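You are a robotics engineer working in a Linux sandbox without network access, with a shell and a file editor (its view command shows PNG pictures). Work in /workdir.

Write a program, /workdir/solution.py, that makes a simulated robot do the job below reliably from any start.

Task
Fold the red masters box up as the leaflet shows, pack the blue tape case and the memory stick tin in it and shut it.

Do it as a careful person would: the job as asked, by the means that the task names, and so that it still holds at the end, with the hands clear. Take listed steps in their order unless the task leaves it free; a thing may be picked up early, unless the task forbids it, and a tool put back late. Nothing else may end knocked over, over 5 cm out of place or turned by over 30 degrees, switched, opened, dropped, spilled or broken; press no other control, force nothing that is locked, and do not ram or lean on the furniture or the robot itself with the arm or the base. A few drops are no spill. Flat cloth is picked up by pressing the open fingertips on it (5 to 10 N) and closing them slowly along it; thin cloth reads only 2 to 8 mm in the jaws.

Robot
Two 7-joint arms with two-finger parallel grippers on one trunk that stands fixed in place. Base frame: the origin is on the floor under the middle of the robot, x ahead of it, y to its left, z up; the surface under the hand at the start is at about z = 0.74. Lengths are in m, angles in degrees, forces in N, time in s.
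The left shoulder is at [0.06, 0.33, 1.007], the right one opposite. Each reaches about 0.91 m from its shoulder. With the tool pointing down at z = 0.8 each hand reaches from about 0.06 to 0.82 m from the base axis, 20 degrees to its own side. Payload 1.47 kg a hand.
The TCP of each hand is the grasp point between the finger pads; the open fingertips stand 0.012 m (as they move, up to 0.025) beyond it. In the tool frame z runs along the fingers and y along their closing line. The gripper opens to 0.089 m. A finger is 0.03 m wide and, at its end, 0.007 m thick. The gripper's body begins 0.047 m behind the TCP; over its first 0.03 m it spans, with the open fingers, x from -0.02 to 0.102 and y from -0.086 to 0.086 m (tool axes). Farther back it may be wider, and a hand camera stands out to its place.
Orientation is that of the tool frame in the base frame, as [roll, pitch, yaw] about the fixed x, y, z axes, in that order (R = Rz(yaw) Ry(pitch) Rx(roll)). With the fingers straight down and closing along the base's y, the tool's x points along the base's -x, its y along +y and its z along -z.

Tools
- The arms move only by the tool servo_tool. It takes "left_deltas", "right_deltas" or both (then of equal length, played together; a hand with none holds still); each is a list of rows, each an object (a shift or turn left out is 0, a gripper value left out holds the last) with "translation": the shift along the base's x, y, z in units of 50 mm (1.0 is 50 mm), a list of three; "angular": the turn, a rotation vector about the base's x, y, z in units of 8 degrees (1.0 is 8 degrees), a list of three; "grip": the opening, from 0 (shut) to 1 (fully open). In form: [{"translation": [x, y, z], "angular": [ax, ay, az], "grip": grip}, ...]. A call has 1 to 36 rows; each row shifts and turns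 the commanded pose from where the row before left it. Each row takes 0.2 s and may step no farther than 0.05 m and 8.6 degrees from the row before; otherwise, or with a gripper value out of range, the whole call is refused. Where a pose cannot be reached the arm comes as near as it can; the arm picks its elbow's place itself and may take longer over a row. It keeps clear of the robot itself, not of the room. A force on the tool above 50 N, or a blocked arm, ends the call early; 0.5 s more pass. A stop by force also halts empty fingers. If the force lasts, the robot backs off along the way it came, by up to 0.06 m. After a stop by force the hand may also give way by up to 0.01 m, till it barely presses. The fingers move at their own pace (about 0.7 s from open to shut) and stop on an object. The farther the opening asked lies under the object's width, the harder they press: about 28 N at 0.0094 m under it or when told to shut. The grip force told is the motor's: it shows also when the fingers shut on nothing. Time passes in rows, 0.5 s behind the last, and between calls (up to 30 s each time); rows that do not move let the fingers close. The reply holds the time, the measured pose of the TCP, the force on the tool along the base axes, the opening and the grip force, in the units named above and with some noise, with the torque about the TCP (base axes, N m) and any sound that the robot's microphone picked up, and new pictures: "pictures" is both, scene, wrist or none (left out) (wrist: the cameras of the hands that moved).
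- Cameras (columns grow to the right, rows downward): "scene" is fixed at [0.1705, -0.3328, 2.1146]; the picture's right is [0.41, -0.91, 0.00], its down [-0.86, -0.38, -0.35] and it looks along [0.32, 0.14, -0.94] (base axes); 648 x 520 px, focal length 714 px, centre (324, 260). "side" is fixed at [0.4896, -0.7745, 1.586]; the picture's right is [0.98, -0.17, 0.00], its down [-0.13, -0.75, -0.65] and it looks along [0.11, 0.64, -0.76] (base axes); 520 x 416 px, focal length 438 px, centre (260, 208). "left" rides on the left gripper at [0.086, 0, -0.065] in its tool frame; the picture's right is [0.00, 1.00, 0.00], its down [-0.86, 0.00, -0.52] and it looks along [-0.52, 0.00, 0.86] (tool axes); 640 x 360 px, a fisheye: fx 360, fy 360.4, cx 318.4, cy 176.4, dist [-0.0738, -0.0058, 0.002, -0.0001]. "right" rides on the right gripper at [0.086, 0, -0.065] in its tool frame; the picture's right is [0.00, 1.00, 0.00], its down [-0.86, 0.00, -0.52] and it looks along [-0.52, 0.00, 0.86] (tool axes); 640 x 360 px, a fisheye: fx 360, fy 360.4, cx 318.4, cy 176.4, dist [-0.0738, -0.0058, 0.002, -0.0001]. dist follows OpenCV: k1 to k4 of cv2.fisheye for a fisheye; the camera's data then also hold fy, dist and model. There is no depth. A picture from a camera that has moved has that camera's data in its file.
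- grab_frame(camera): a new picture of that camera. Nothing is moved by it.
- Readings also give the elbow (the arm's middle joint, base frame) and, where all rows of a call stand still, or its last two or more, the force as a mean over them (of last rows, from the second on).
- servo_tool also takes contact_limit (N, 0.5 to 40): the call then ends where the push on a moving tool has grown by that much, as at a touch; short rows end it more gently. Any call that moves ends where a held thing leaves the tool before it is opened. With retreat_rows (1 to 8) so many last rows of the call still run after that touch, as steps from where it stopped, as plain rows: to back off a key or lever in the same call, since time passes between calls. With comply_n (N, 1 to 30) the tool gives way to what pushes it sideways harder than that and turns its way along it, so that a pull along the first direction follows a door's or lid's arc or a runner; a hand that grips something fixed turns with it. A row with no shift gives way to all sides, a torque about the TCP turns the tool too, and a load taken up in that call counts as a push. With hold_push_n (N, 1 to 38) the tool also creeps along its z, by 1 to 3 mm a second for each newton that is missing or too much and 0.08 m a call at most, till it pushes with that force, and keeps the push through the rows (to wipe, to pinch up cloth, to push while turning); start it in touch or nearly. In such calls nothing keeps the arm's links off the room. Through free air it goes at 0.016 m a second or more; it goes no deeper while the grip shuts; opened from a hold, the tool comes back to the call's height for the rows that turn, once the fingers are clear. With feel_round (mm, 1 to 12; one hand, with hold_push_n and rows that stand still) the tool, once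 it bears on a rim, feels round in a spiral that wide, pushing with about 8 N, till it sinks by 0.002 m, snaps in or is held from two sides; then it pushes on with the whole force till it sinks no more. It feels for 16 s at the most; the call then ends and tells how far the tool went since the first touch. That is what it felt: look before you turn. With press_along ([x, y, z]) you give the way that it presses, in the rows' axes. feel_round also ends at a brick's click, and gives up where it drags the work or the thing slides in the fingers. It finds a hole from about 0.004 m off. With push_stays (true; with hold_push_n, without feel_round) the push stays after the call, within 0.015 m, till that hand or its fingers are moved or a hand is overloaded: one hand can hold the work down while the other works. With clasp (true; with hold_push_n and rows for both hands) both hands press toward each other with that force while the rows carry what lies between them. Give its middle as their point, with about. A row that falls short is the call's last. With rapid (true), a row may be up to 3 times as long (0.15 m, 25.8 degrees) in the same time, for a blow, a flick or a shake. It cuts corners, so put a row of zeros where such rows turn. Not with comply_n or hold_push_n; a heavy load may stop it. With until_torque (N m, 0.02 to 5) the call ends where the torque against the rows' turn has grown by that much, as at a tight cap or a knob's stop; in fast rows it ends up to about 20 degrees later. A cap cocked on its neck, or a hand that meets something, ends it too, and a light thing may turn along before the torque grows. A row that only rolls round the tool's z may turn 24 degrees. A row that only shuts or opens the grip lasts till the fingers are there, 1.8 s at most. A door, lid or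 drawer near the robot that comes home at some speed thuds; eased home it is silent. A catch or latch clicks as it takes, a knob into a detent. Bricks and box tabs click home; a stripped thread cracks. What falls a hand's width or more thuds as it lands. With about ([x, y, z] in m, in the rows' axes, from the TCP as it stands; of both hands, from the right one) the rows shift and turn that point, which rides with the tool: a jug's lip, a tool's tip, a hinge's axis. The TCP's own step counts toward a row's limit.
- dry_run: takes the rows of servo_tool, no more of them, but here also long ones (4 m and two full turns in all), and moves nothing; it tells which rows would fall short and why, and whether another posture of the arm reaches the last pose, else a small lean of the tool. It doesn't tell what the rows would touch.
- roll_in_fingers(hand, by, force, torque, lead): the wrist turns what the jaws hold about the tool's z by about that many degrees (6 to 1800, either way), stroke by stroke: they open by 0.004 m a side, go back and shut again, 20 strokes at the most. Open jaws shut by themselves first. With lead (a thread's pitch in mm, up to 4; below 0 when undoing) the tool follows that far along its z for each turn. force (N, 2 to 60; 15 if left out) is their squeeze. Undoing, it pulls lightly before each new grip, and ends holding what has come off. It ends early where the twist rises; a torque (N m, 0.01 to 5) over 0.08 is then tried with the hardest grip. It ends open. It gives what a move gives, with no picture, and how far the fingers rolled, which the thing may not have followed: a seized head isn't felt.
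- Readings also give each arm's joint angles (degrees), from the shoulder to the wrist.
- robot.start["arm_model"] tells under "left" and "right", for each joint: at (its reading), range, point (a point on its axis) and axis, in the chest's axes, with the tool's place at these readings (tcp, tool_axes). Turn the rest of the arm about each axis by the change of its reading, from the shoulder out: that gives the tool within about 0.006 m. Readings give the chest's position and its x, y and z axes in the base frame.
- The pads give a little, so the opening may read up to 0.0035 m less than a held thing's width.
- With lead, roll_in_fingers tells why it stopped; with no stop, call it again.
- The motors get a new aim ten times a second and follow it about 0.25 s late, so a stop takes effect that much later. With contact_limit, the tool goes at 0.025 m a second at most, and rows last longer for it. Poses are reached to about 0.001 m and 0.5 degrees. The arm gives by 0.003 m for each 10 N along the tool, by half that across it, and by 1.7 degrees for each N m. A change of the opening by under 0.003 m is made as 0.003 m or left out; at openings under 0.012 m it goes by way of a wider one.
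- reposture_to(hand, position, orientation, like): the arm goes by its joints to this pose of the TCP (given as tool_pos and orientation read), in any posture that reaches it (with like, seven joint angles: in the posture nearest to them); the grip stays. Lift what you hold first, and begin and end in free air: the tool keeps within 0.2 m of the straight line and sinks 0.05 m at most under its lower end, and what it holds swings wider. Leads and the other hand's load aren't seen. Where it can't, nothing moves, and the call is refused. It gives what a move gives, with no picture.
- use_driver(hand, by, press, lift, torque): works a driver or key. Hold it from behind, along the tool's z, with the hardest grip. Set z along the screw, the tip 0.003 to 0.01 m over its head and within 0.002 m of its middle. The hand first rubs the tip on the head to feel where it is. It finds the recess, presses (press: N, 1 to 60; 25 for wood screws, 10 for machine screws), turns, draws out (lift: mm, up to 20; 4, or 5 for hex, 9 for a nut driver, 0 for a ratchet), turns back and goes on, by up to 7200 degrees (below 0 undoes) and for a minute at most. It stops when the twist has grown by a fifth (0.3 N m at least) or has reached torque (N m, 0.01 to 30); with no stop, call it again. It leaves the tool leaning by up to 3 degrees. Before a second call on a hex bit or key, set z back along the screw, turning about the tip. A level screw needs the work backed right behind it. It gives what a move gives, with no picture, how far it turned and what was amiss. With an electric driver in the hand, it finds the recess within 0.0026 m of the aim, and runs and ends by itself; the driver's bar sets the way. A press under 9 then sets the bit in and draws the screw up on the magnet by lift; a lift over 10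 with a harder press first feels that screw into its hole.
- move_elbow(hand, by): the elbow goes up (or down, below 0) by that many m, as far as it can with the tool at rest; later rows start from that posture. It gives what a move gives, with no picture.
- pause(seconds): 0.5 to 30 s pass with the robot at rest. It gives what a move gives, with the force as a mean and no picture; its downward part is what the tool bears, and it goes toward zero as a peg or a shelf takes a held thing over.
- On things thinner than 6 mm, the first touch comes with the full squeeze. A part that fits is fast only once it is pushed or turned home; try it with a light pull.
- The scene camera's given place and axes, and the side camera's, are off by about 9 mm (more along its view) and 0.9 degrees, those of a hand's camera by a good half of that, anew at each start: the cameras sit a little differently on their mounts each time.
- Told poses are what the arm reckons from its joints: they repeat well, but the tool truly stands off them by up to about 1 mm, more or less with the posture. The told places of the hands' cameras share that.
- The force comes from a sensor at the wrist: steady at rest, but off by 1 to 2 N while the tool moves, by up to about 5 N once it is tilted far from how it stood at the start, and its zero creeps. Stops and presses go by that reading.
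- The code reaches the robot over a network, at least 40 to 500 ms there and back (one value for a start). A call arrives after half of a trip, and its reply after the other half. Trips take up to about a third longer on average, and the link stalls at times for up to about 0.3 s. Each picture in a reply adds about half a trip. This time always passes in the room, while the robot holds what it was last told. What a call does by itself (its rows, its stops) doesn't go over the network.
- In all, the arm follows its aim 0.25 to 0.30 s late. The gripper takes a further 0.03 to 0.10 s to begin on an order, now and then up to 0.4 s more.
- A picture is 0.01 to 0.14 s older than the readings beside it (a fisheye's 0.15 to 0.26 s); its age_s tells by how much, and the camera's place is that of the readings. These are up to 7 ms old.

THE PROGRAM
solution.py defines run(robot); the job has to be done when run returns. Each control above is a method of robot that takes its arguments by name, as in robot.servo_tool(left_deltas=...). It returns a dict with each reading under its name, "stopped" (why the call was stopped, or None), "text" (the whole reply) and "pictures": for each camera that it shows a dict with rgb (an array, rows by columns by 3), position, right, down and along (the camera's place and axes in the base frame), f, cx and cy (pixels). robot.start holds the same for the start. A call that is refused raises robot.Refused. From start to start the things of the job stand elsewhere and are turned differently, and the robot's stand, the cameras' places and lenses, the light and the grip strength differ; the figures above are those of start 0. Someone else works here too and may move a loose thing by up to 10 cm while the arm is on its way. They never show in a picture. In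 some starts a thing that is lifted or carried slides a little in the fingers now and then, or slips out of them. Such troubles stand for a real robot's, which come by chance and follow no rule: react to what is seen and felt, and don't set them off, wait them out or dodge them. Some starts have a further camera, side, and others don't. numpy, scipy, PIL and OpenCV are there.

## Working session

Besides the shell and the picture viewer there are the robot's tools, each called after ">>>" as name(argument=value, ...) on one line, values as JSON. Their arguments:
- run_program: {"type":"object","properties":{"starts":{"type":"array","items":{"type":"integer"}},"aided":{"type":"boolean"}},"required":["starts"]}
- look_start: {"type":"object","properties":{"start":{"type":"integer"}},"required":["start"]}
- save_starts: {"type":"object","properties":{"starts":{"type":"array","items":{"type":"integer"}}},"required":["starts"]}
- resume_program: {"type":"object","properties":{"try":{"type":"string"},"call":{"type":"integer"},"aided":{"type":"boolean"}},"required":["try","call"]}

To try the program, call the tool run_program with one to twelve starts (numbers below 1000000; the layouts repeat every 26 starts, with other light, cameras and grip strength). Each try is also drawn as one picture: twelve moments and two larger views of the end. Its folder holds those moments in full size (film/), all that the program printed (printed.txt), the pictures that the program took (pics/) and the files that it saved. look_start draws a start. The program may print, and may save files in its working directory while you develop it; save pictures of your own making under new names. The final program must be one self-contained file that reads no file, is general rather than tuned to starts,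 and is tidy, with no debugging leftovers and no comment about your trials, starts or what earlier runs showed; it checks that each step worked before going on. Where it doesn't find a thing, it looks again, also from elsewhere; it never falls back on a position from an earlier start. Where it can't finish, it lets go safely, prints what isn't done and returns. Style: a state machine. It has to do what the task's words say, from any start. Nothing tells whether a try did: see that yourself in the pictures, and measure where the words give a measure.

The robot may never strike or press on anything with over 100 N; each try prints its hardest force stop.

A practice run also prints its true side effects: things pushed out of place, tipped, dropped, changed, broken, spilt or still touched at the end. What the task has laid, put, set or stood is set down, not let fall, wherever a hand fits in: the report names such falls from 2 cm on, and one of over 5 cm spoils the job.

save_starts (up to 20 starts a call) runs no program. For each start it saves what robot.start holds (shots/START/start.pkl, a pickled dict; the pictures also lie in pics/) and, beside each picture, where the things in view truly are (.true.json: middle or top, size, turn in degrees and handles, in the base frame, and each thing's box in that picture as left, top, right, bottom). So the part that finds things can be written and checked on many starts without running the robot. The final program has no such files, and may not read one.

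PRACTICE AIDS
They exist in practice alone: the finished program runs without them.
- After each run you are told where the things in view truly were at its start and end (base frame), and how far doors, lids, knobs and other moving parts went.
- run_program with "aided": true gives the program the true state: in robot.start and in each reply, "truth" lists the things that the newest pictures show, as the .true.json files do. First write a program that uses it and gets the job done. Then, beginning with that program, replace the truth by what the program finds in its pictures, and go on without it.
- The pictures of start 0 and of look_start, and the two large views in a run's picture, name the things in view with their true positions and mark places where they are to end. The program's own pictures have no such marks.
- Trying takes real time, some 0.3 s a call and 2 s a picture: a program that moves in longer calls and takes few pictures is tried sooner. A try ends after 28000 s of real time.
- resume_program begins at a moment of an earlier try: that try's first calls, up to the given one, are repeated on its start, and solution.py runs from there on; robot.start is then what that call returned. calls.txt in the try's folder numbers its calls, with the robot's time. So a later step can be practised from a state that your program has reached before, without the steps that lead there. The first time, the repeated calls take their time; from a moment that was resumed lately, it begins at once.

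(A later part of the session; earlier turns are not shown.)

View /workdir/v/sheet0.png

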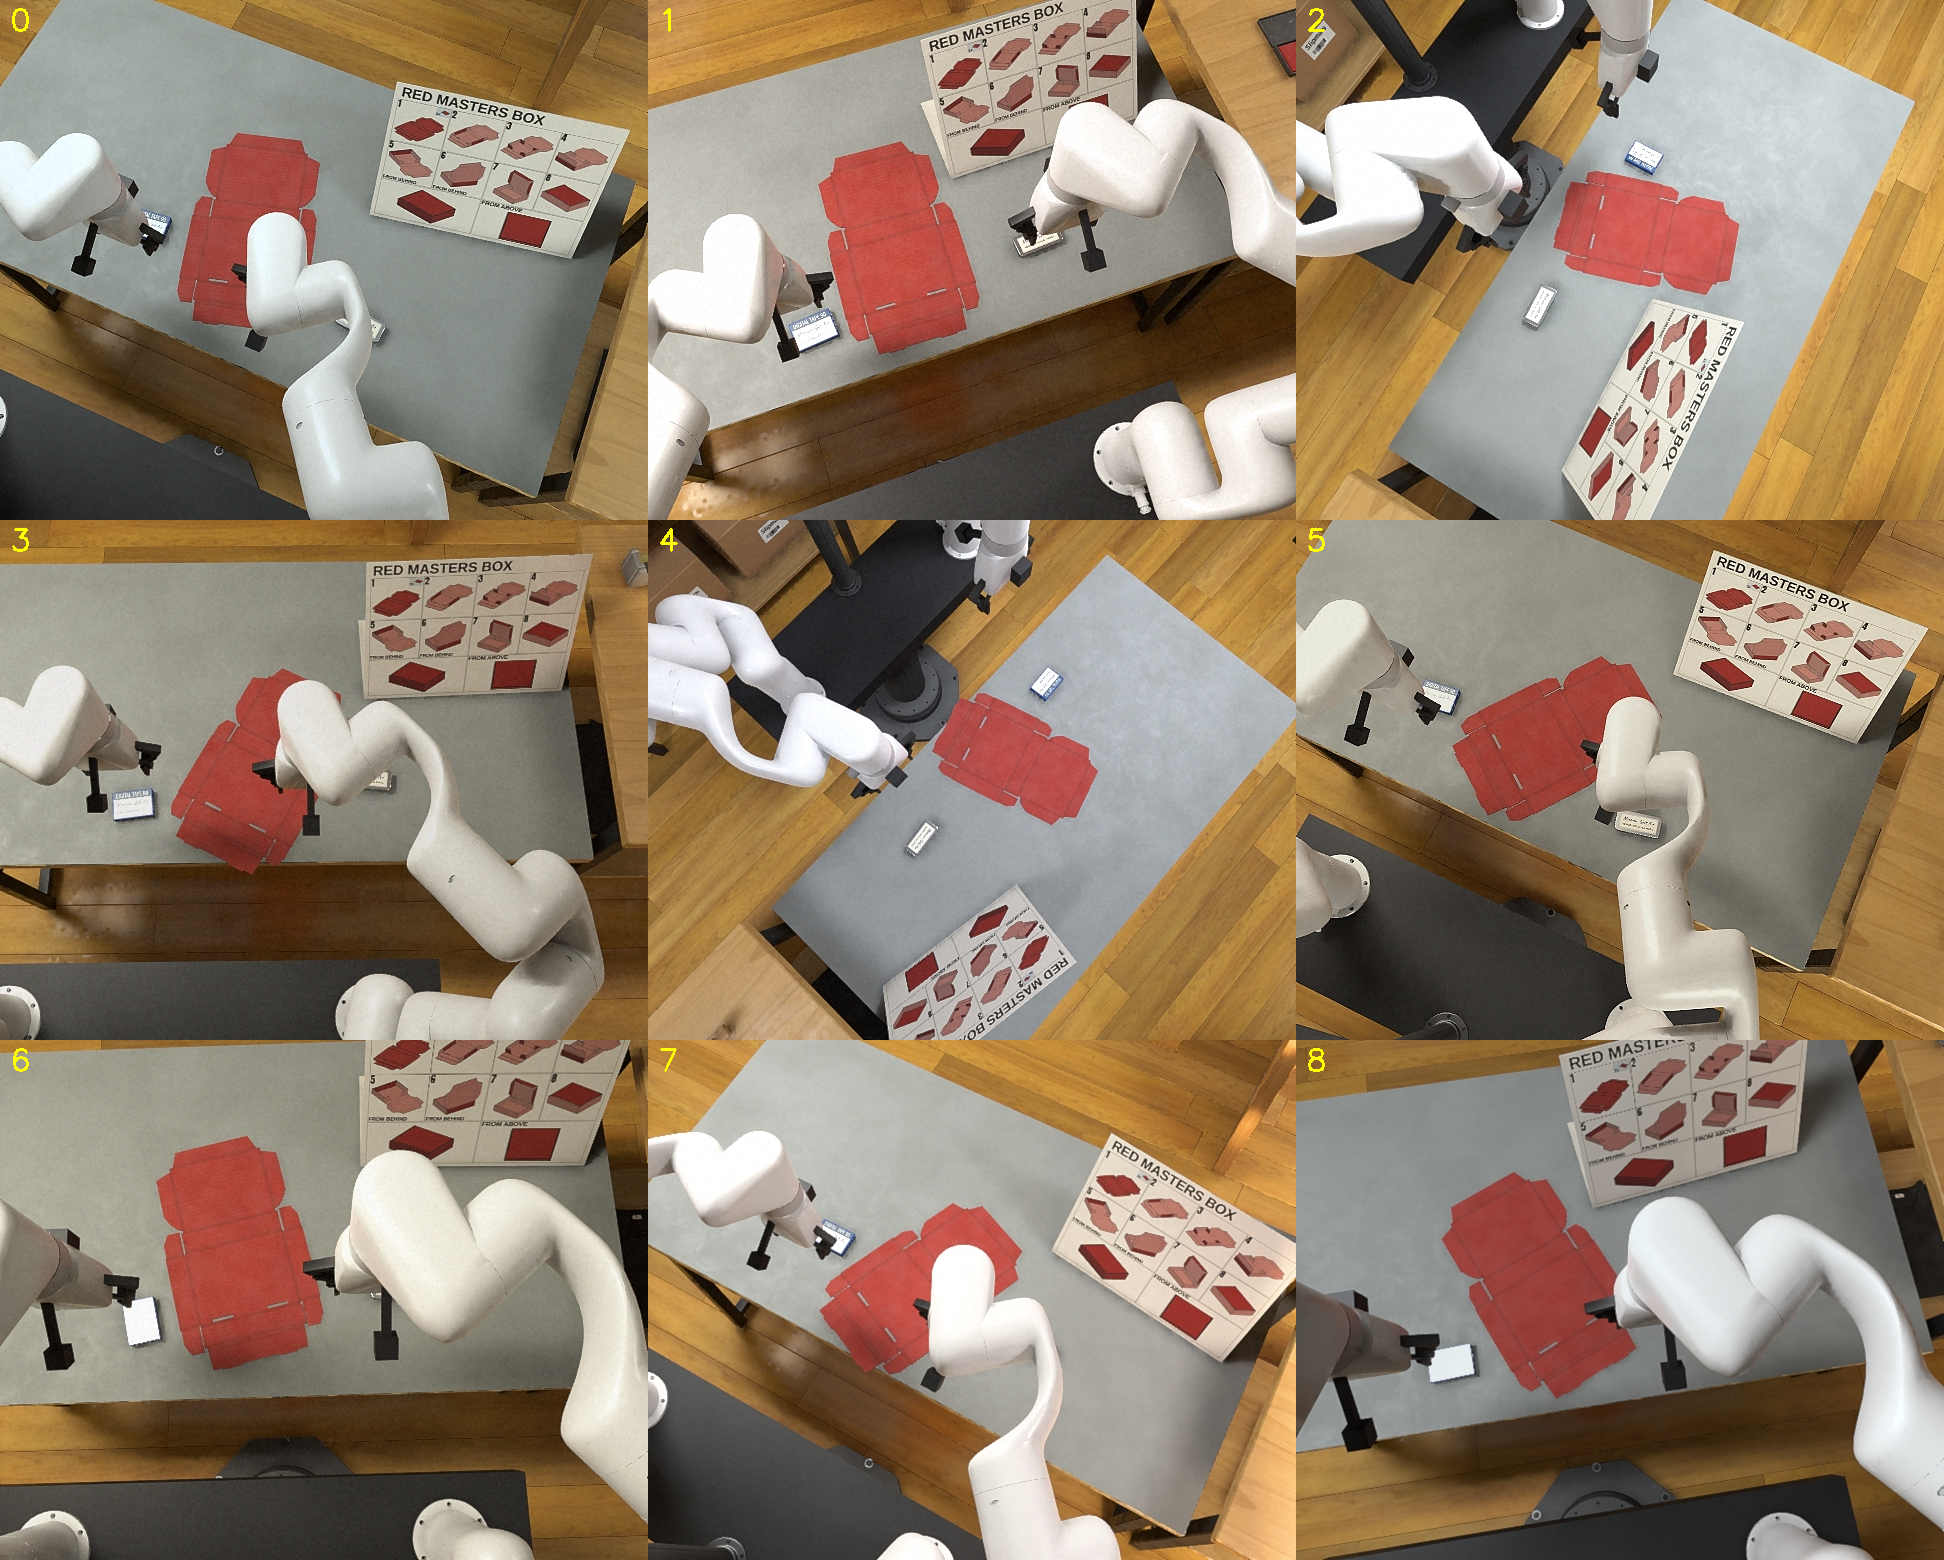

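View /workdir/v/sheet9.png

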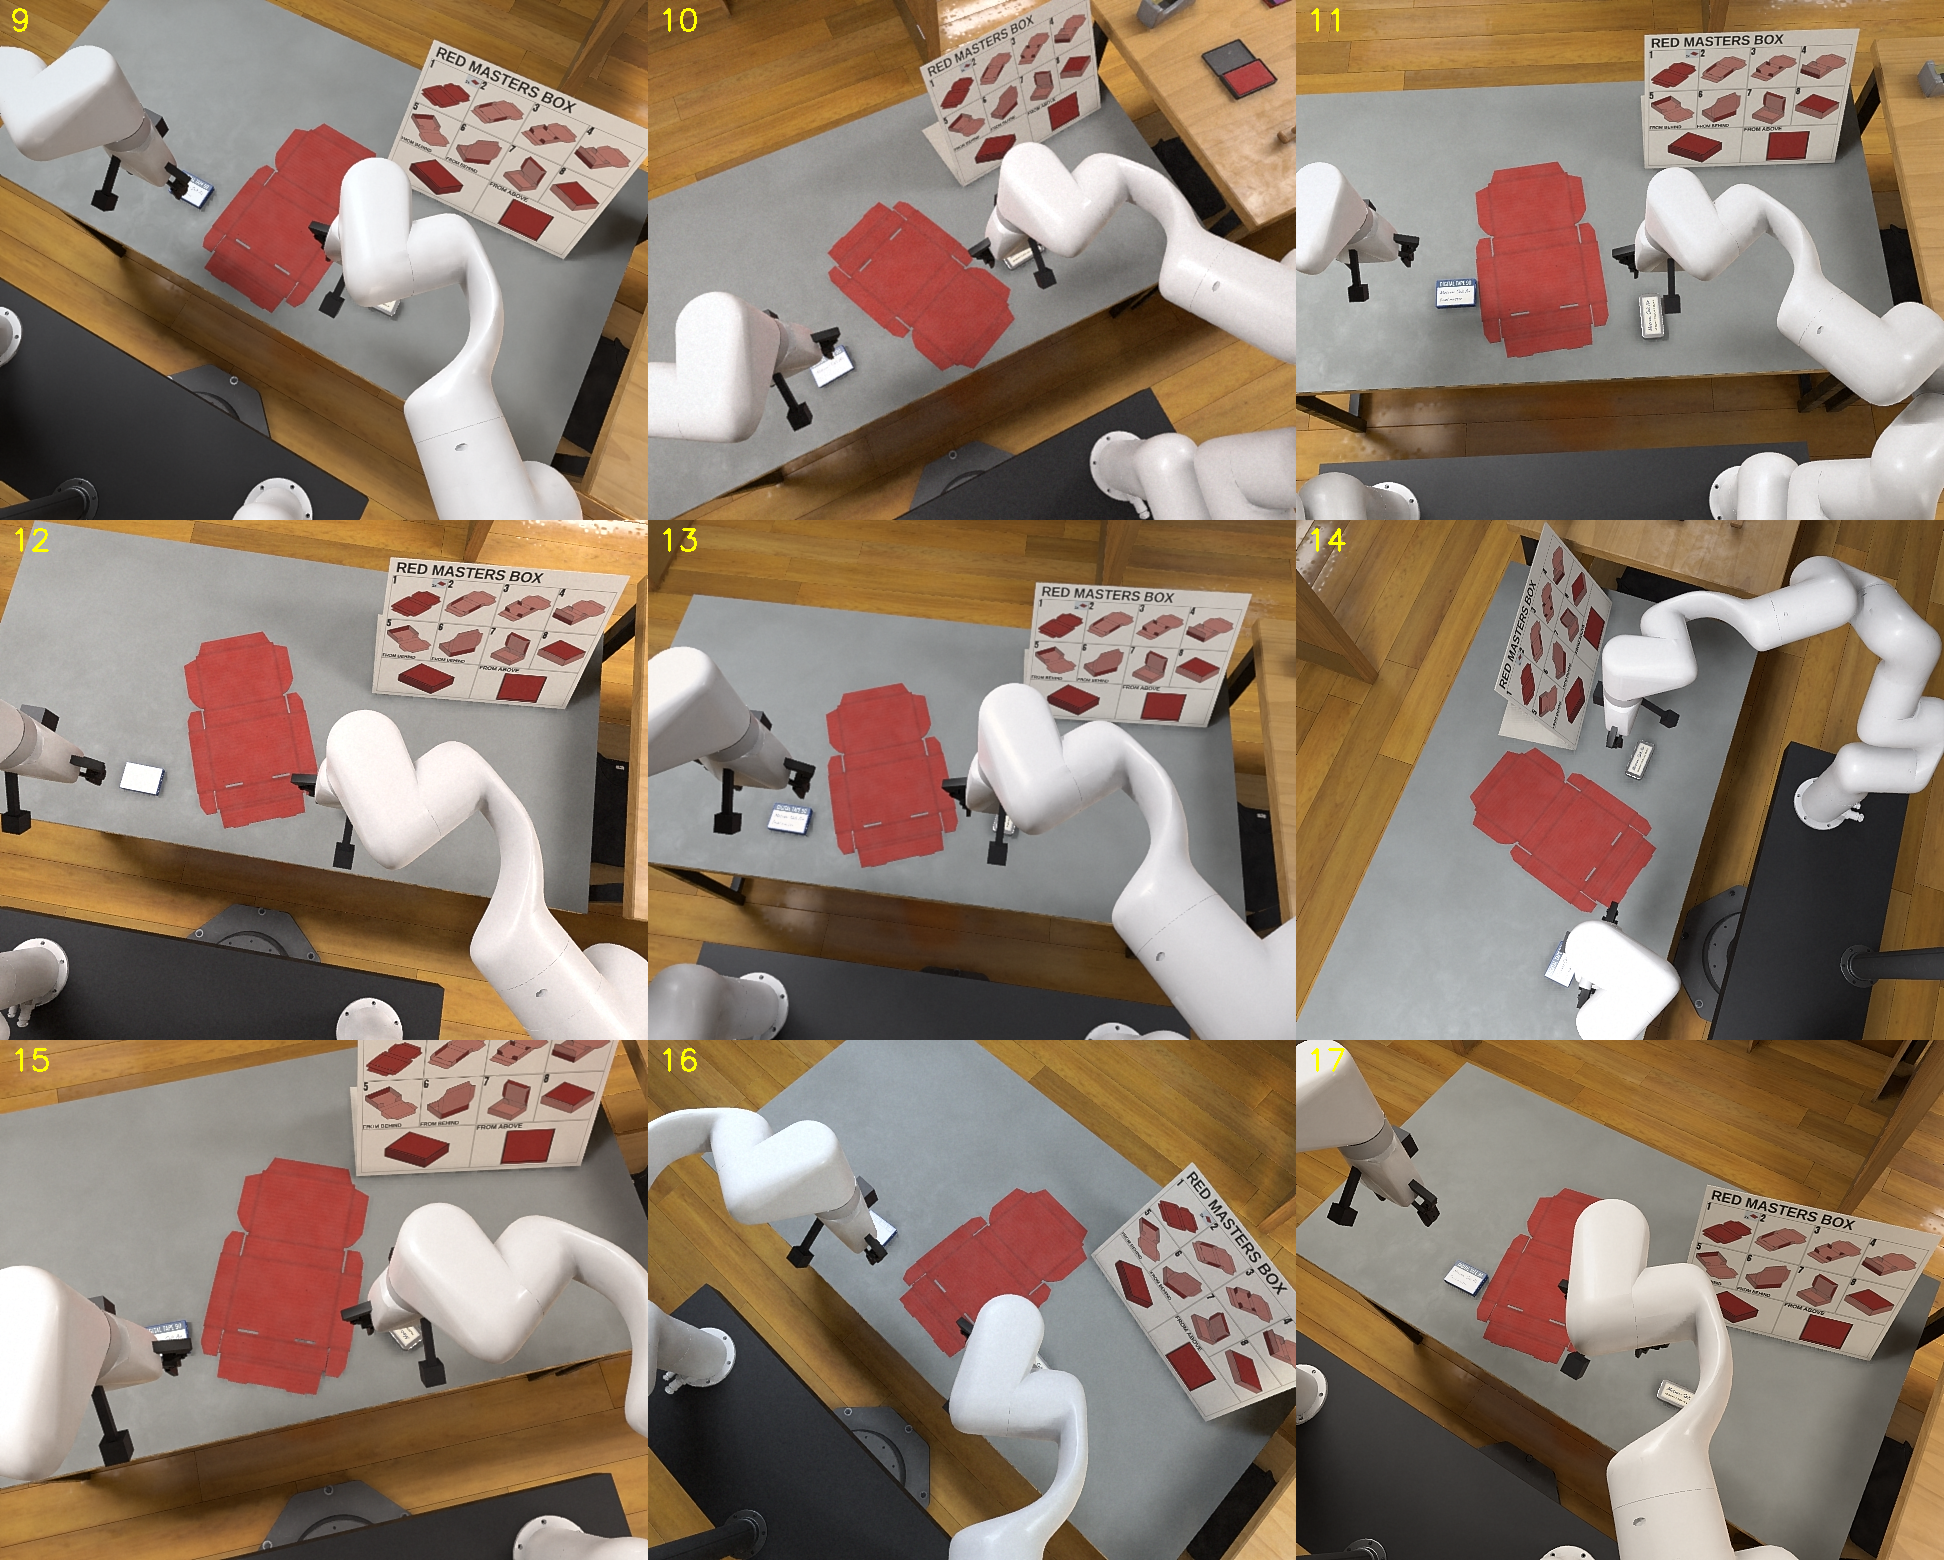

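View /workdir/v/sheet18.png

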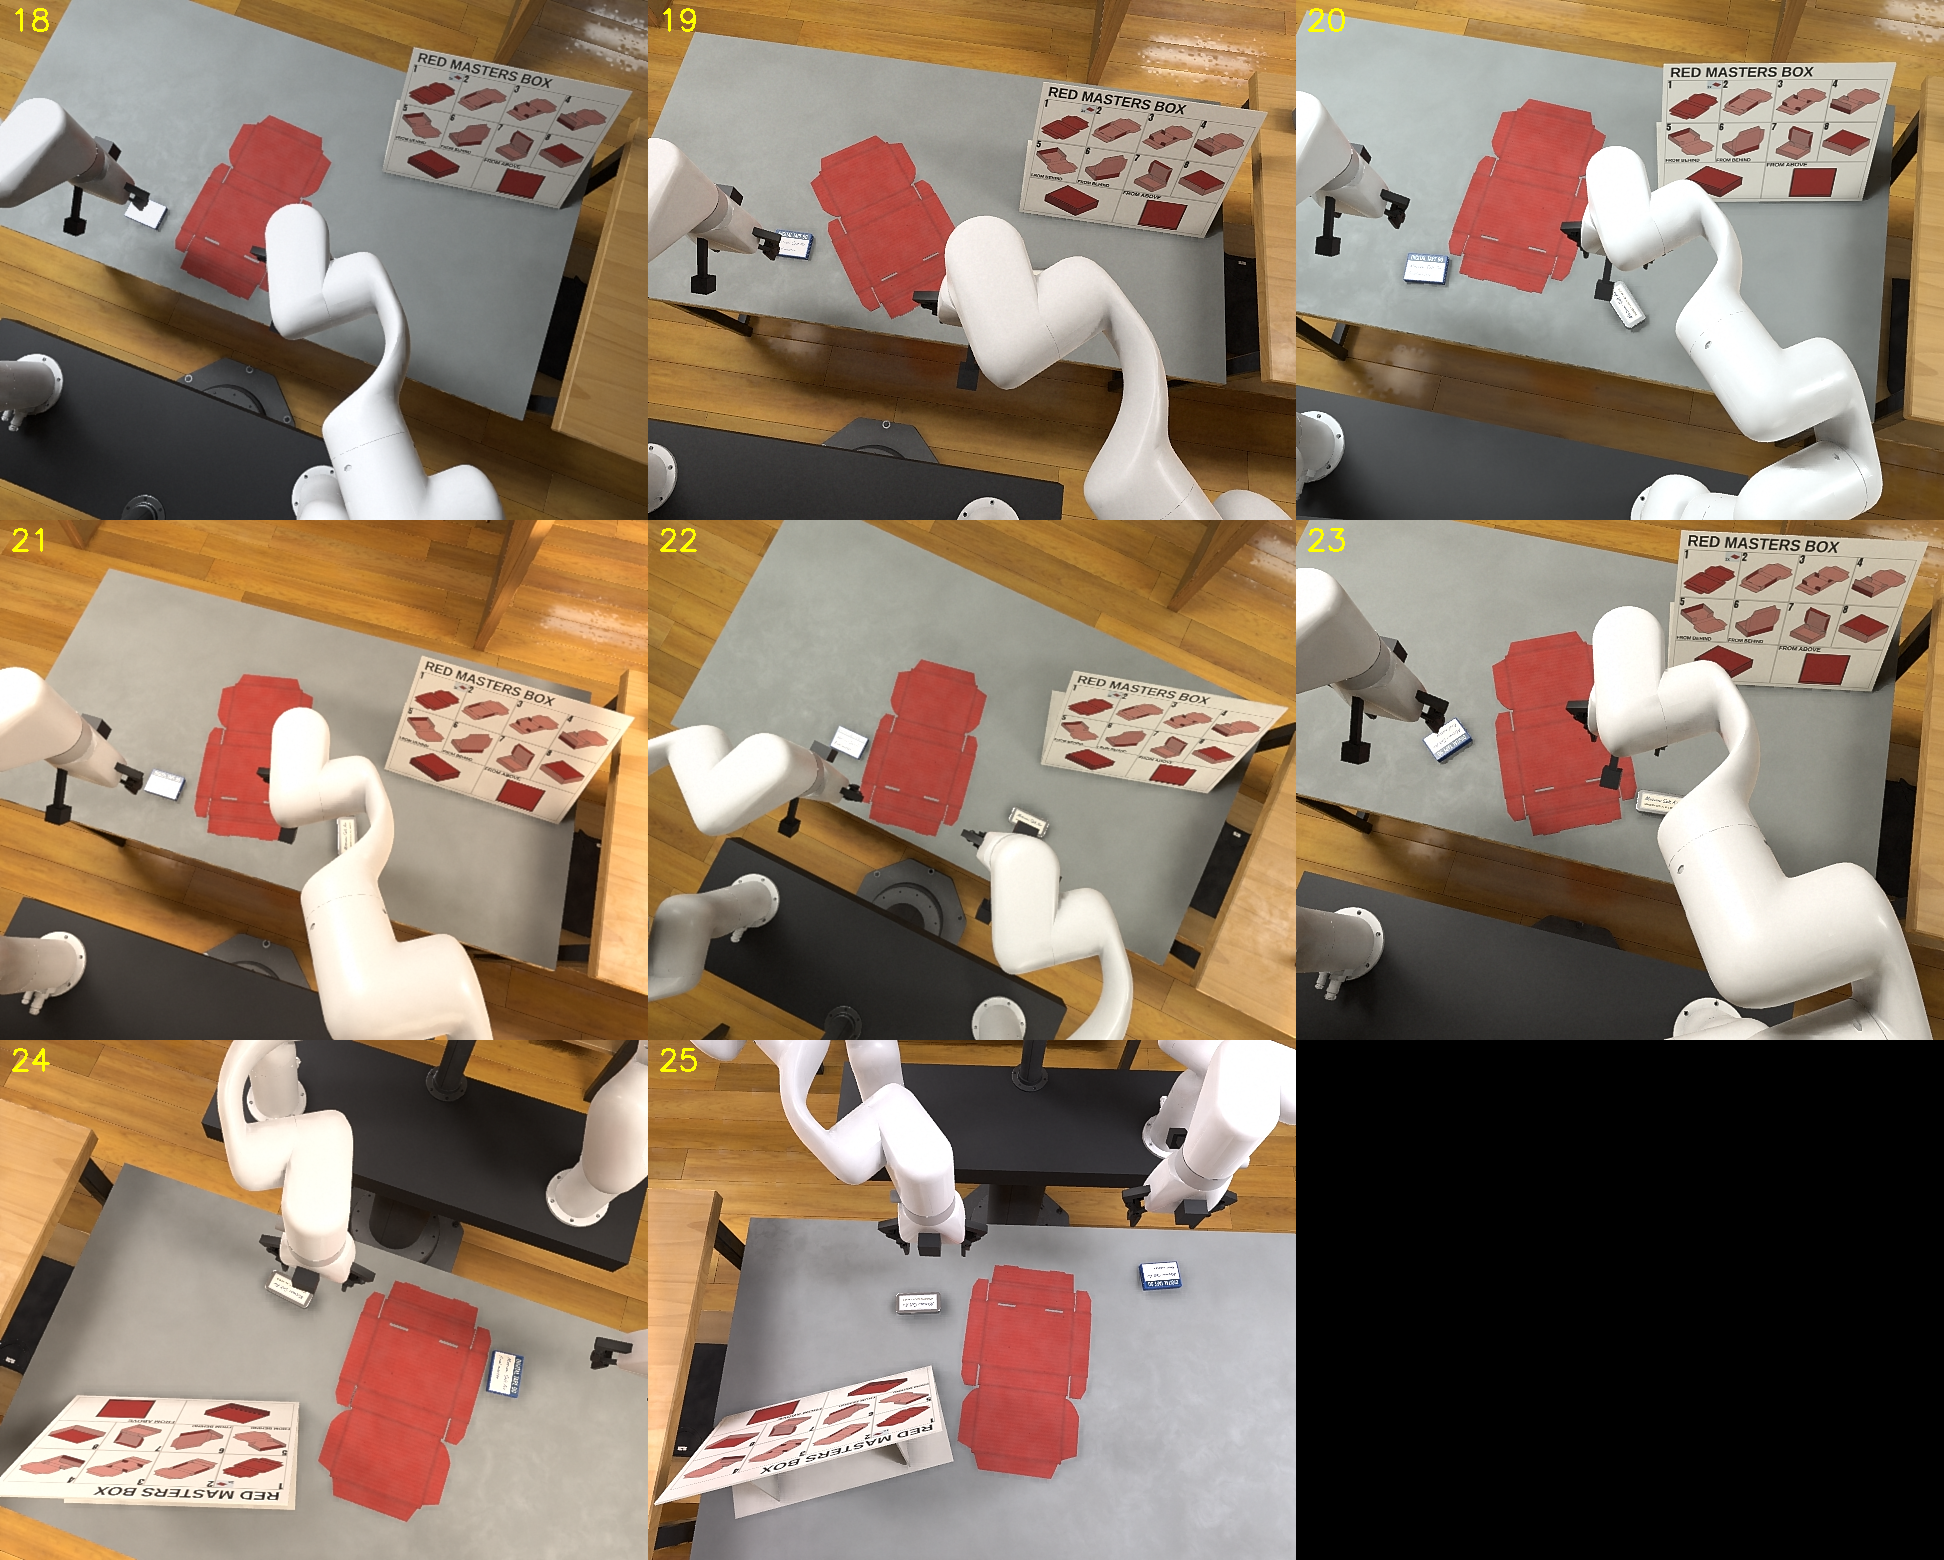

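```bash
cd /workdir; cat > tools_truth.py <<'E'
import pickle,json,cv2,numpy as np
def truth(s):
    T={}
    for c in ('scene','side','left','right'):
        try:
            for t in json.load(open(f'shots/{s}/pics/000_{c}.true.json'))['things']: T[t['name']]=t
        except Exception as e: pass
    return T
E
python3 -c "
from tools_truth import *
import collections
A=collections.defaultdict(lambda: collections.defaultdict(list))
for s in range(26):
    T=truth(s)
    b=T['red masters box']
    c=np.array(b['centre'])
    # x toward lid
    p=np.array(T['red masters box lid']['centre'])-c
    a=np.arctan2(p[1],p[0])
    R=np.array([[np.cos(a),np.sin(a),0],[-np.sin(a),np.cos(a),0],[0,0,1]])
    print(s,round(np.degrees(a),1),b['yaw'], c)
    for n,t in T.items():
        if n.startswith('red masters box '):
            for k in ('centre','pivot','top'):
                if k in t: A[n][k].append(R@(np.array(t[k])-c))
            if 'handles' in t: A[n]['handle'].append(R@(np.array(t['handles'][0])-c))
            if 'axis' in t: A[n]['axis'].append(R@(np.array(t['axis']))/1000)
            if 'shut_open' in t: A[n]['so'].append(np.array(t['shut_open'])/1000)
            if 'now' in t: A[n]['now'].append(np.array([t['now']])/1000)
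np.set_printoptions(suppress=True,precision=1)
for n in A:
    print(n)
    for k,v in A[n].items(): print('    ',k,len(v),np.mean(v,0)*1000,np.std(v,0)*1000)
"
cat > solution.py <<'E'
import numpy as np, cv2
from scipy.spatial.transform import Rotation as Rot
def pose(r,h):
    return np.array(r[h+'_tool_pos']), Rot.from_euler('xyz',r[h+'_orientation'],degrees=True)
def rows(p0,R0,p1,R1,grip=None):
    d=p1-p0; rv=np.degrees((R1*R0.inv()).as_rotvec())
    n=int(max(1,np.ceil(np.linalg.norm(d)/0.045),np.ceil(np.linalg.norm(rv)/8)))
    out=[]
    for i in range(n):
        o={'translation':list(d/n/0.05),'angular':list(rv/n/8)}
        if grip is not None:o['grip']=grip
        out.append(o)
    return out
def run(robot):
    r=robot.start
    D=Rot.from_euler('xyz',[180,0,180],degrees=True)
    def go(h,p,R,grip=None,pic='wrist'):
        nonlocal r
        p0,R0=pose(r,h)
        r=robot.servo_tool(**{h+'_deltas':rows(p0,R0,np.array(p),R,grip)+[{},{}]},pictures=pic)
        print(r['text'])
    go('left',[0.4,0.35,1.0],D,pic='none')
    go('right',[0.56,-0.36,0.93],Rot.from_euler('y',-25,degrees=True)*D)
    go('right',[0.62,-0.28,0.93],Rot.from_euler('y',-25,degrees=True)*D)
    go('right',[0.62,-0.44,0.93],Rot.from_euler('y',-25,degrees=True)*D)
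    go('right',[0.55,-0.15,1.0],Rot.from_euler('z',16,degrees=True)*Rot.from_euler('y',25,degrees=True)*D,pic='none')
    go('right',[0.58,0.0,0.9],Rot.from_euler('z',16,degrees=True)*Rot.from_euler('y',25,degrees=True)*D)
    go('right',[0.53,0.0,0.82],Rot.from_euler('z',16,degrees=True)*Rot.from_euler('y',25,degrees=True)*D)
    go('right',[0.70,0.04,0.9],Rot.from_euler('z',16,degrees=True)*Rot.from_euler('y',25,degrees=True)*D)
    go('right',[0.55,0,0.9],D,grip=0,pic='both')
E
```

```text
0 16.1 -74.0 [0.566 0.004 0.741]
1 -2.0 -92.0 [ 0.535 -0.055  0.741]
2 16.6 -73.0 [ 0.554 -0.094  0.741]Traceback (most recent call last):
  File "<string>", line 10, in <module>
    p=np.array(T['red masters box lid']['centre'])-c
               ~^^^^^^^^^^^^^^^^^^^^^^^
KeyError: 'red masters box lid'
```

>>> run_program(starts=[0], aided=true)

```text
start 0: the program ran to its end; ended at 16 s after 9 calls; force stops 0; side effects: none; picture: runs/003_start0/film.png
truly, at the start (base frame, m): red masters box middle [0.566, 0.004, 0.741], turned -74.0 degrees; blue tape case middle [0.537, 0.216, 0.748], turned -83.0 degrees; red masters box inside top [0.568, 0.005, 0.743], turned -74.0 degrees; memory stick tin middle [0.52, -0.261, 0.748], turned -95.0 degrees; red masters box left front ear middle [0.448, 0.085, 0.741], turned to 0.0 degrees (shut 90.0, open 0.0); red masters box right front ear middle [0.509, -0.127, 0.741], turned to 0.0 degrees (shut 90.0, open 0.0); red masters box left side middle [0.536, 0.111, 0.741], turned to 0.0 degrees (shut 90.0, open 0.0); red masters box inner wall middle [0.436, -0.033, 0.741], turned to 0.0 degrees (shut 90.0, open 0.0); red masters box wall top middle [0.457, -0.027, 0.741], turned to 0.0 degrees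 (shut 90.0, open 0.0); red masters box front wall middle [0.479, -0.021, 0.741], turned to -0.0 degrees (shut 90.0, open 0.0); red masters box right side middle [0.597, -0.102, 0.741], turned to 0.0 degrees (shut 90.0, open 0.0); red masters box left back ear middle [0.622, 0.135, 0.741], turned to 0.0 degrees (shut 90.0, open 0.0); red masters box back wall middle [0.653, 0.029, 0.741], turned to 0.0 degrees (shut 90.0, open 0.0); red masters box right back ear middle [0.683, -0.077, 0.741], turned to 0.0 degrees (shut 90.0, open 0.0); red masters box left lid wing middle [0.71, 0.151, 0.741], turned to 0.0 degrees (shut 90.0, open 0.0); red masters box lid middle [0.736, 0.053, 0.741], turned to 0.0 degrees (shut 90.0, open 0.0)
truly, at the end (base frame, m): red masters box middle [0.566, 0.004, 0.741], turned -74.0 degrees; blue tape case middle [0.537, 0.216, 0.748], turned -83.0 degrees; red masters box inside top [0.568, 0.005, 0.743], turned -74.0 degrees; memory stick tin middle [0.52, -0.261, 0.748], turned -95.0 degrees; red masters box front wall middle [0.479, -0.021, 0.741], turned to -0.0 degrees (shut 90.0, open 0.0); red masters box wall top middle [0.457, -0.027, 0.741], turned to 0.0 degrees (shut 90.0, open 0.0); red masters box back wall middle [0.653, 0.029, 0.741], turned to 0.0 degrees (shut 90.0, open 0.0); red masters box left side middle [0.536, 0.111, 0.741], turned to 0.0 degrees (shut 90.0, open 0.0); red masters box right side middle [0.597, -0.102, 0.741], turned to 0.0 degrees (shut 90.0, open 0.0); red masters box inner wall middle [0.436, -0.033, 0.741], turned to 0.0 degrees (shut 90.0, open 0.0); red masters box left front ear middle [0.448, 0.085, 0.741], turned to 0.0 degrees (shut 90.0, open 0.0); red masters box right front ear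 middle [0.509, -0.127, 0.741], turned to 0.0 degrees (shut 90.0, open 0.0); red masters box left back ear middle [0.622, 0.135, 0.741], turned to 0.0 degrees (shut 90.0, open 0.0); red masters box right back ear middle [0.683, -0.077, 0.741], turned to 0.0 degrees (shut 90.0, open 0.0); red masters box lid middle [0.736, 0.053, 0.741], turned to 0.0 degrees (shut 90.0, open 0.0); red masters box left lid wing middle [0.71, 0.151, 0.741], turned to 0.0 degrees (shut 90.0, open 0.0)
truly, parts that move: red masters box left front ear turns from 90 (shut) to 0 (open) degrees: 0 at the start, 0 to 0 on the way, 0 at the end; red masters box right front ear turns from 90 (shut) to 0 (open) degrees: 0 at the start, 0 to 0 on the way, 0 at the end; red masters box left side turns from 90 (shut) to 0 (open) degrees: 0 at the start, 0 to 0 on the way, 0 at the end; red masters box inner wall turns from 90 (shut) to 0 (open) degrees: 0 at the start, 0 to 0 on the way, 0 at the end; red masters box wall top turns from 90 (shut) to 0 (open) degrees: 0 at the start, 0 to 0 on the way, 0 at the end; red masters box front wall turns from 90 (shut) to 0 (open) degrees: -0 at the start, -0 to -0 on the way, -0 at the end; red masters box right side turns from 90 (shut) to 0 (open) degrees: 0 at the start, 0 to 0 on the way, 0 at the end; red masters box left back ear turns from 90 (shut) to 0 (open) degrees: 0 at the start, 0 to 0 on the way, 0 at the end
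1.0]
left_elbow: [-0.023, 0.3989, 1.2851]
right_tool_pos: [0.5426, -0.034, 0.8711]
right_orientation: [179.9, -25.0, -164.4]
right_wrist_force: [-0.2, -0.8, 0.2]
right_wrist_torque: [0.11, -0.04, -0.05]
right_opening: 0.0888
right_grasp_force: 0.0
right_joint angles: [175.2, -75.3, -94.7, 59.0, -58.3, 112.7, -137.6]
right_elbow: [0.348, -0.3011, 1.0769]
right hand out of reach, approached as far as the arm can: row 3 (row 3: joint 1 at its end (1 is at the shoulder); short by 0.021 m and 0.0 degrees)
right joints allow a turn about the tool's z of: [310.0, -40.0]
chest position: [-0.0002, 0.0001, 1.0068]
chest axes: [[1.0, 0.0001, 0.0], [-0.0001, 1.0, 0.0001], [0.0, -0.0001, 1.0]]
time: 13.9
left_tool_pos: [0.3997, 0.3501, 0.9998]
left_orientation: [-180.0, 0.0, 180.0]
left_wrist_force: [-0.2, 0.2, -0.2]
left_wrist_torque: [-0.03, -0.03, 0.01]
left_opening: 0.0888
left_grasp_force: 0.1
left_joint angles: [27.6, -29.9, -26.0, 136.4, -13.3, 71.4, -171.0]
left_elbow: [-0.0218, 0.399, 1.2851]
right_tool_pos: [0.544, -0.0347, 0.8714]
right_orientation: [179.8, -25.0, -164.4]
right_wrist_force: [-0.2, -0.6, 0.3]
right_wrist_torque: [0.08, -0.05, -0.04]
right_opening: 0.0888
right_grasp_force: 0.0
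right_joint angles: [175.3, -75.3, -94.8, 58.7, -58.4, 112.7, -137.8]
right_elbow: [0.348, -0.3011, 1.0769]
right hand out of reach, approached as far as the arm can: row 1 (row 1: joint 1 at its end (1 is at the shoulder); short by 0.043 m and 0.0 degrees)
right joints allow a turn about the tool's z of: [310.0, -40.0]
chest position: [-0.0002, 0.0001, 1.0068]
chest axes: [[1.0, 0.0, 0.0], [0.0, 1.0, 0.0], [0.0, 0.0, 1.0]]
time: 15.8
left_tool_pos: [0.3997, 0.3501, 0.9998]
left_orientation: [-180.0, 0.0, 180.0]
left_wrist_force: [-0.2, 0.0, -0.1]
left_mean force: [-0.19, 0.08, -0.02]
left_wrist_torque: [0.0, -0.04, 0.0]
left_opening: 0.0888
left_grasp_force: 0.1
left_joint angles: [27.6, -29.9, -26.0, 136.4, -13.3, 71.4, -171.0]
left_elbow: [-0.0218, 0.399, 1.2851]
right_tool_pos: [0.5499, 0.0007, 0.9004]
right_orientation: [179.9, 0.1, -179.9]
right_wrist_force: [0.0, 0.0, 0.1]
right_mean force: [0.17, 0.1, 0.2]
right_wrist_torque: [-0.01, -0.01, -0.01]
right_opening: 0.0
right_grasp_force: 22.7
right_joint angles: [161.6, -68.2, -90.4, 87.7, -68.3, 90.3, -110.8]
right_elbow: [0.3349, -0.3659, 1.115]
right joints allow a turn about the tool's z of: [300.0, -60.0]
chest position: [-0.0002, 0.0001, 1.0068]
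chest axes: [[1.0, 0.0, 0.0], [0.0, 1.0, 0.0], [0.0, 0.0, 1.0]]
```

```bash
cd /workdir; ls -R runs/003_start0 | head -80; cat runs/003_start0/calls.txt; python3 -c "
from tools_truth import *
import collections
A=collections.defaultdict(lambda: collections.defaultdict(list))
for s in range(26):
    T=truth(s)
    b=T['red masters box']
    c=np.array(b['centre'])
    a=np.radians(b['yaw']+90)
    R=np.array([[np.cos(a),np.sin(a),0],[-np.sin(a),np.cos(a),0],[0,0,1]])
    for n,t in T.items():
        if n.startswith('red masters box '):
            for k in ('centre','pivot','top'):
                if k in t: A[n][k].append(R@(np.array(t[k])-c))
            if 'handles' in t: A[n]['handle'].append(R@(np.array(t['handles'][0])-c))
            if 'axis' in t: A[n]['axis'].append(R@(np.array(t['axis']))/1000)
            if 'shut_open' in t: A[n]['so'].append(np.array(t['shut_open'])/1000)
            if 'now' in t: A[n]['now'].append(np.array([t['now']])/1000)
np.set_printoptions(suppress=True,precision=1)
for n in A:
    print(n)
    for k,v in A[n].items(): print('    ',k,len(v),np.mean(v,0)*1000,np.std(v,0)*1000)
"
```

```text
runs/003_start0:
calls.txt
film
film.png
pics
printed.txt
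solution.py

runs/003_start0/film:
00_0s.png
01_0s.png
02_6s.png
03_6s.png
04_6s.png
05_12s.png
06_12s.png
07_16s.png
08_16s.png
09_16s.png
10_16s.png
11_16s.png

runs/003_start0/pics:
000_left.json
000_left.png
000_right.json
000_right.png
000_scene.json
000_scene.png
000_side.json
000_side.png
002_right.json
002_right.png
003_right.json
003_right.png
005_right.json
005_right.png
007_right.json
007_right.png
009_right.json
009_right.png
010_right.json
010_right.png
011_right.json
011_right.png
011_scene.json
011_scene.png
1 2.0 s servo_tool
2 4.3 s servo_tool
3 6.0 s servo_tool
4 7.9 s servo_tool
5 10.4 s servo_tool
6 11.7 s servo_tool
7 13.0 s servo_tool
8 13.9 s servo_tool
9 15.8 s servo_tool
red masters box inside
     top 26 [ 1.8 -0.1  2. ] [0.4 0.4 0. ]
red masters box left front ear
     centre 26 [-91.5 110.5   0. ] [0.7 0.6 0. ]
     pivot 26 [-68.  111.3   0. ] [0.7 0.6 0. ]
     handle 26 [-109.2  102.6    0. ] [0.6 0.7 0. ]
     axis 26 [0. 1. 0.] [0. 0. 0.]
     so 26 [90.  0.] [0. 0.]
     now 26 [0.] [0.]
red masters box right front ear
     centre 26 [ -91.8 -110.3    0. ] [0.7 0.7 0. ]
     pivot 26 [ -68.3 -111.2    0. ] [0.7 0.6 0. ]
     handle 26 [-109.3 -106.1    0. ] [0.8 0.7 0. ]
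     axis 26 [0. 1. 0.] [0. 0. 0.]
     so 26 [90.  0.] [0. 0.]
     now 26 [0.] [0.]
red masters box left side
     centre 26 [  0.1 110.7   0. ] [0.6 0.4 0. ]
     pivot 26 [ 0.  91.6  0. ] [0.7 0.3 0. ]
     axis 26 [ 1. -0.  0.] [0. 0. 0.]
     so 26 [90.  0.] [0. 0.]
     now 26 [0.] [0.]
red masters box inner wall
     centre 25 [-135.2    0.3    0. ] [0.3 0.9 0. ]
     pivot 25 [-116.3    0.1    0. ] [0.4 0.7 0. ]
     handle 25 [-145.6    0.2    0. ] [0.3 0.8 0. ]
     axis 25 [0. 1. 0.] [0. 0. 0.]
     so 25 [90.  0.] [0. 0.]
     now 25 [0.] [0.]
red masters box wall top
     centre 25 [-113.2    0.1    0. ] [0.4 0.7 0. ]
     pivot 25 [-109.6    0.2    0. ] [0.4 0.7 0. ]
     axis 25 [0. 1. 0.] [0. 0. 0.]
     so 25 [90.  0.] [0. 0.]
     now 25 [0.] [0.]
red masters box front wall
     centre 26 [-90.8   0.1   0. ] [0.4 0.6 0. ]
     pivot 26 [-71.6   0.    0. ] [0.3 0.6 0. ]
     axis 26 [0. 1. 0.] [0. 0. 0.]
     so 26 [90.  0.] [0. 0.]
     now 26 [0.] [0.]
red masters box right side
     centre 26 [  -0.1 -110.7    0. ] [0.8 0.4 0. ]
     pivot 26 [ -0.2 -91.5   0. ] [0.5 0.4 0. ]
     axis 26 [-1.  0.  0.] [0. 0. 0.]
     so 26 [90.  0.] [0. 0.]
     now 26 [0.] [0.]
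red masters box left back ear
     centre 24 [ 90.1 110.2   0. ] [0.8 0.6 0. ]
     pivot 24 [ 68.3 111.2   0. ] [0.8 0.4 0. ]
     handle 24 [105.8 102.4   0. ] [0.7 0.6 0. ]
     axis 24 [-0. -1.  0.] [0. 0. 0.]
     so 24 [90.  0.] [0. 0.]
     now 24 [0.] [0.]
red masters box back wall
     centre 26 [90.8 -0.1  0. ] [0.4 0.5 0. ]
     pivot 26 [71.4 -0.   0. ] [0.4 0.5 0. ]
     axis 26 [-0. -1.  0.] [0. 0. 0.]
     so 26 [90.  0.] [0. 0.]
     now 26 [0.] [0.]
red masters box right back ear
     centre 25 [  89.8 -110.4    0. ] [0.7 0.5 0. ]
     pivot 25 [  68.  -111.3    0. ] [0.6 0.5 0. ]
     handle 25 [ 105.5 -106.4    0. ] [0.6 0.7 0. ]
     axis 25 [-0. -1.  0.] [0. 0. 0.]
     so 25 [90.  0.] [0. 0.]
     now 25 [0.] [0.]
red masters box left lid wing
     centre 18 [179. 101.   0.] [0.6 1.  0. ]
     pivot 18 [176.4  86.8   0. ] [0.5 1.  0. ]
     handle 18 [186.9 108.8   0. ] [0.7 0.9 0. ]
     axis 18 [ 1. -0.  0.] [0. 0. 0.]
     so 18 [90.  0.] [0. 0.]
     now 18 [0.] [0.]
red masters box lid
     centre 16 [176.3  -0.2   0. ] [0.4 0.9 0. ]
     pivot 16 [109.6  -0.3   0. ] [0.4 0.7 0. ]
     axis 16 [-0. -1.  0.] [0. 0. 0.]
     so 16 [90.  0.] [0. 0.]
     now 16 [0.] [0.]
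red masters box right lid wing
     centre 12 [ 178.8 -101.2    0. ] [0.6 1.  0. ]
     pivot 12 [176.3 -87.1   0. ] [0.6 1.1 0. ]
     handle 12 [ 186.8 -109.1    0. ] [0.6 1.1 0. ]
     axis 12 [-1.  0.  0.] [0. 0. 0.]
     so 12 [90.  0.] [0. 0.]
     now 12 [0.] [0.]
red masters box lid flap
     centre 3 [257.1   0.4   0. ] [0.4 1.2 0. ]
     pivot 3 [242.5   0.    0. ] [0.1 1.4 0. ]
     handle 3 [264.6   0.1   0. ] [0.1 1.4 0. ]
     axis 3 [ 0. -1.  0.] [0. 0. 0.]
     so 3 [90.  0.] [0. 0.]
     now 3 [0.] [0.]
```

View /workdir/runs/003_start0/film.png

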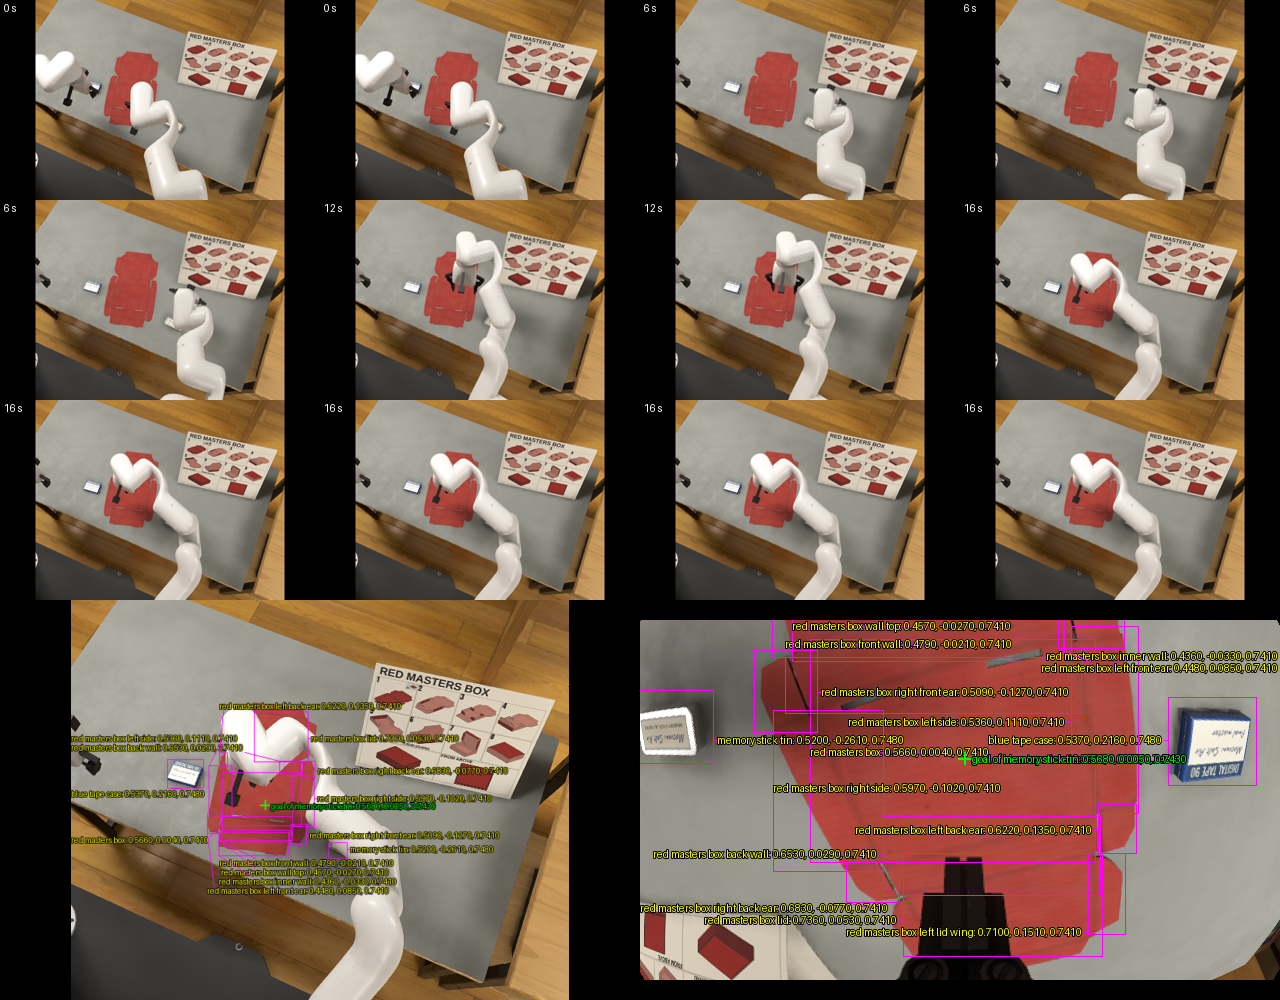

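```bash
cd /workdir; python3 -c "
import cv2,numpy as np
P='runs/003_start0/pics/'
a=[cv2.imread(P+f'{i:03d}_right.png') for i in (2,3,5)]
cv2.imwrite('v/a.png',np.vstack([cv2.resize(x[::-1,::-1],None,fx=2,fy=2,interpolation=cv2.INTER_CUBIC) for x in a]))
a=[cv2.imread(P+f'{i:03d}_right.png') for i in (7,9,11)]
cv2.imwrite('v/b.png',np.vstack([cv2.resize(x[::-1,::-1],None,fx=2,fy=2,interpolation=cv2.INTER_CUBIC) for x in a]))
"
```

```text
(no output)
```

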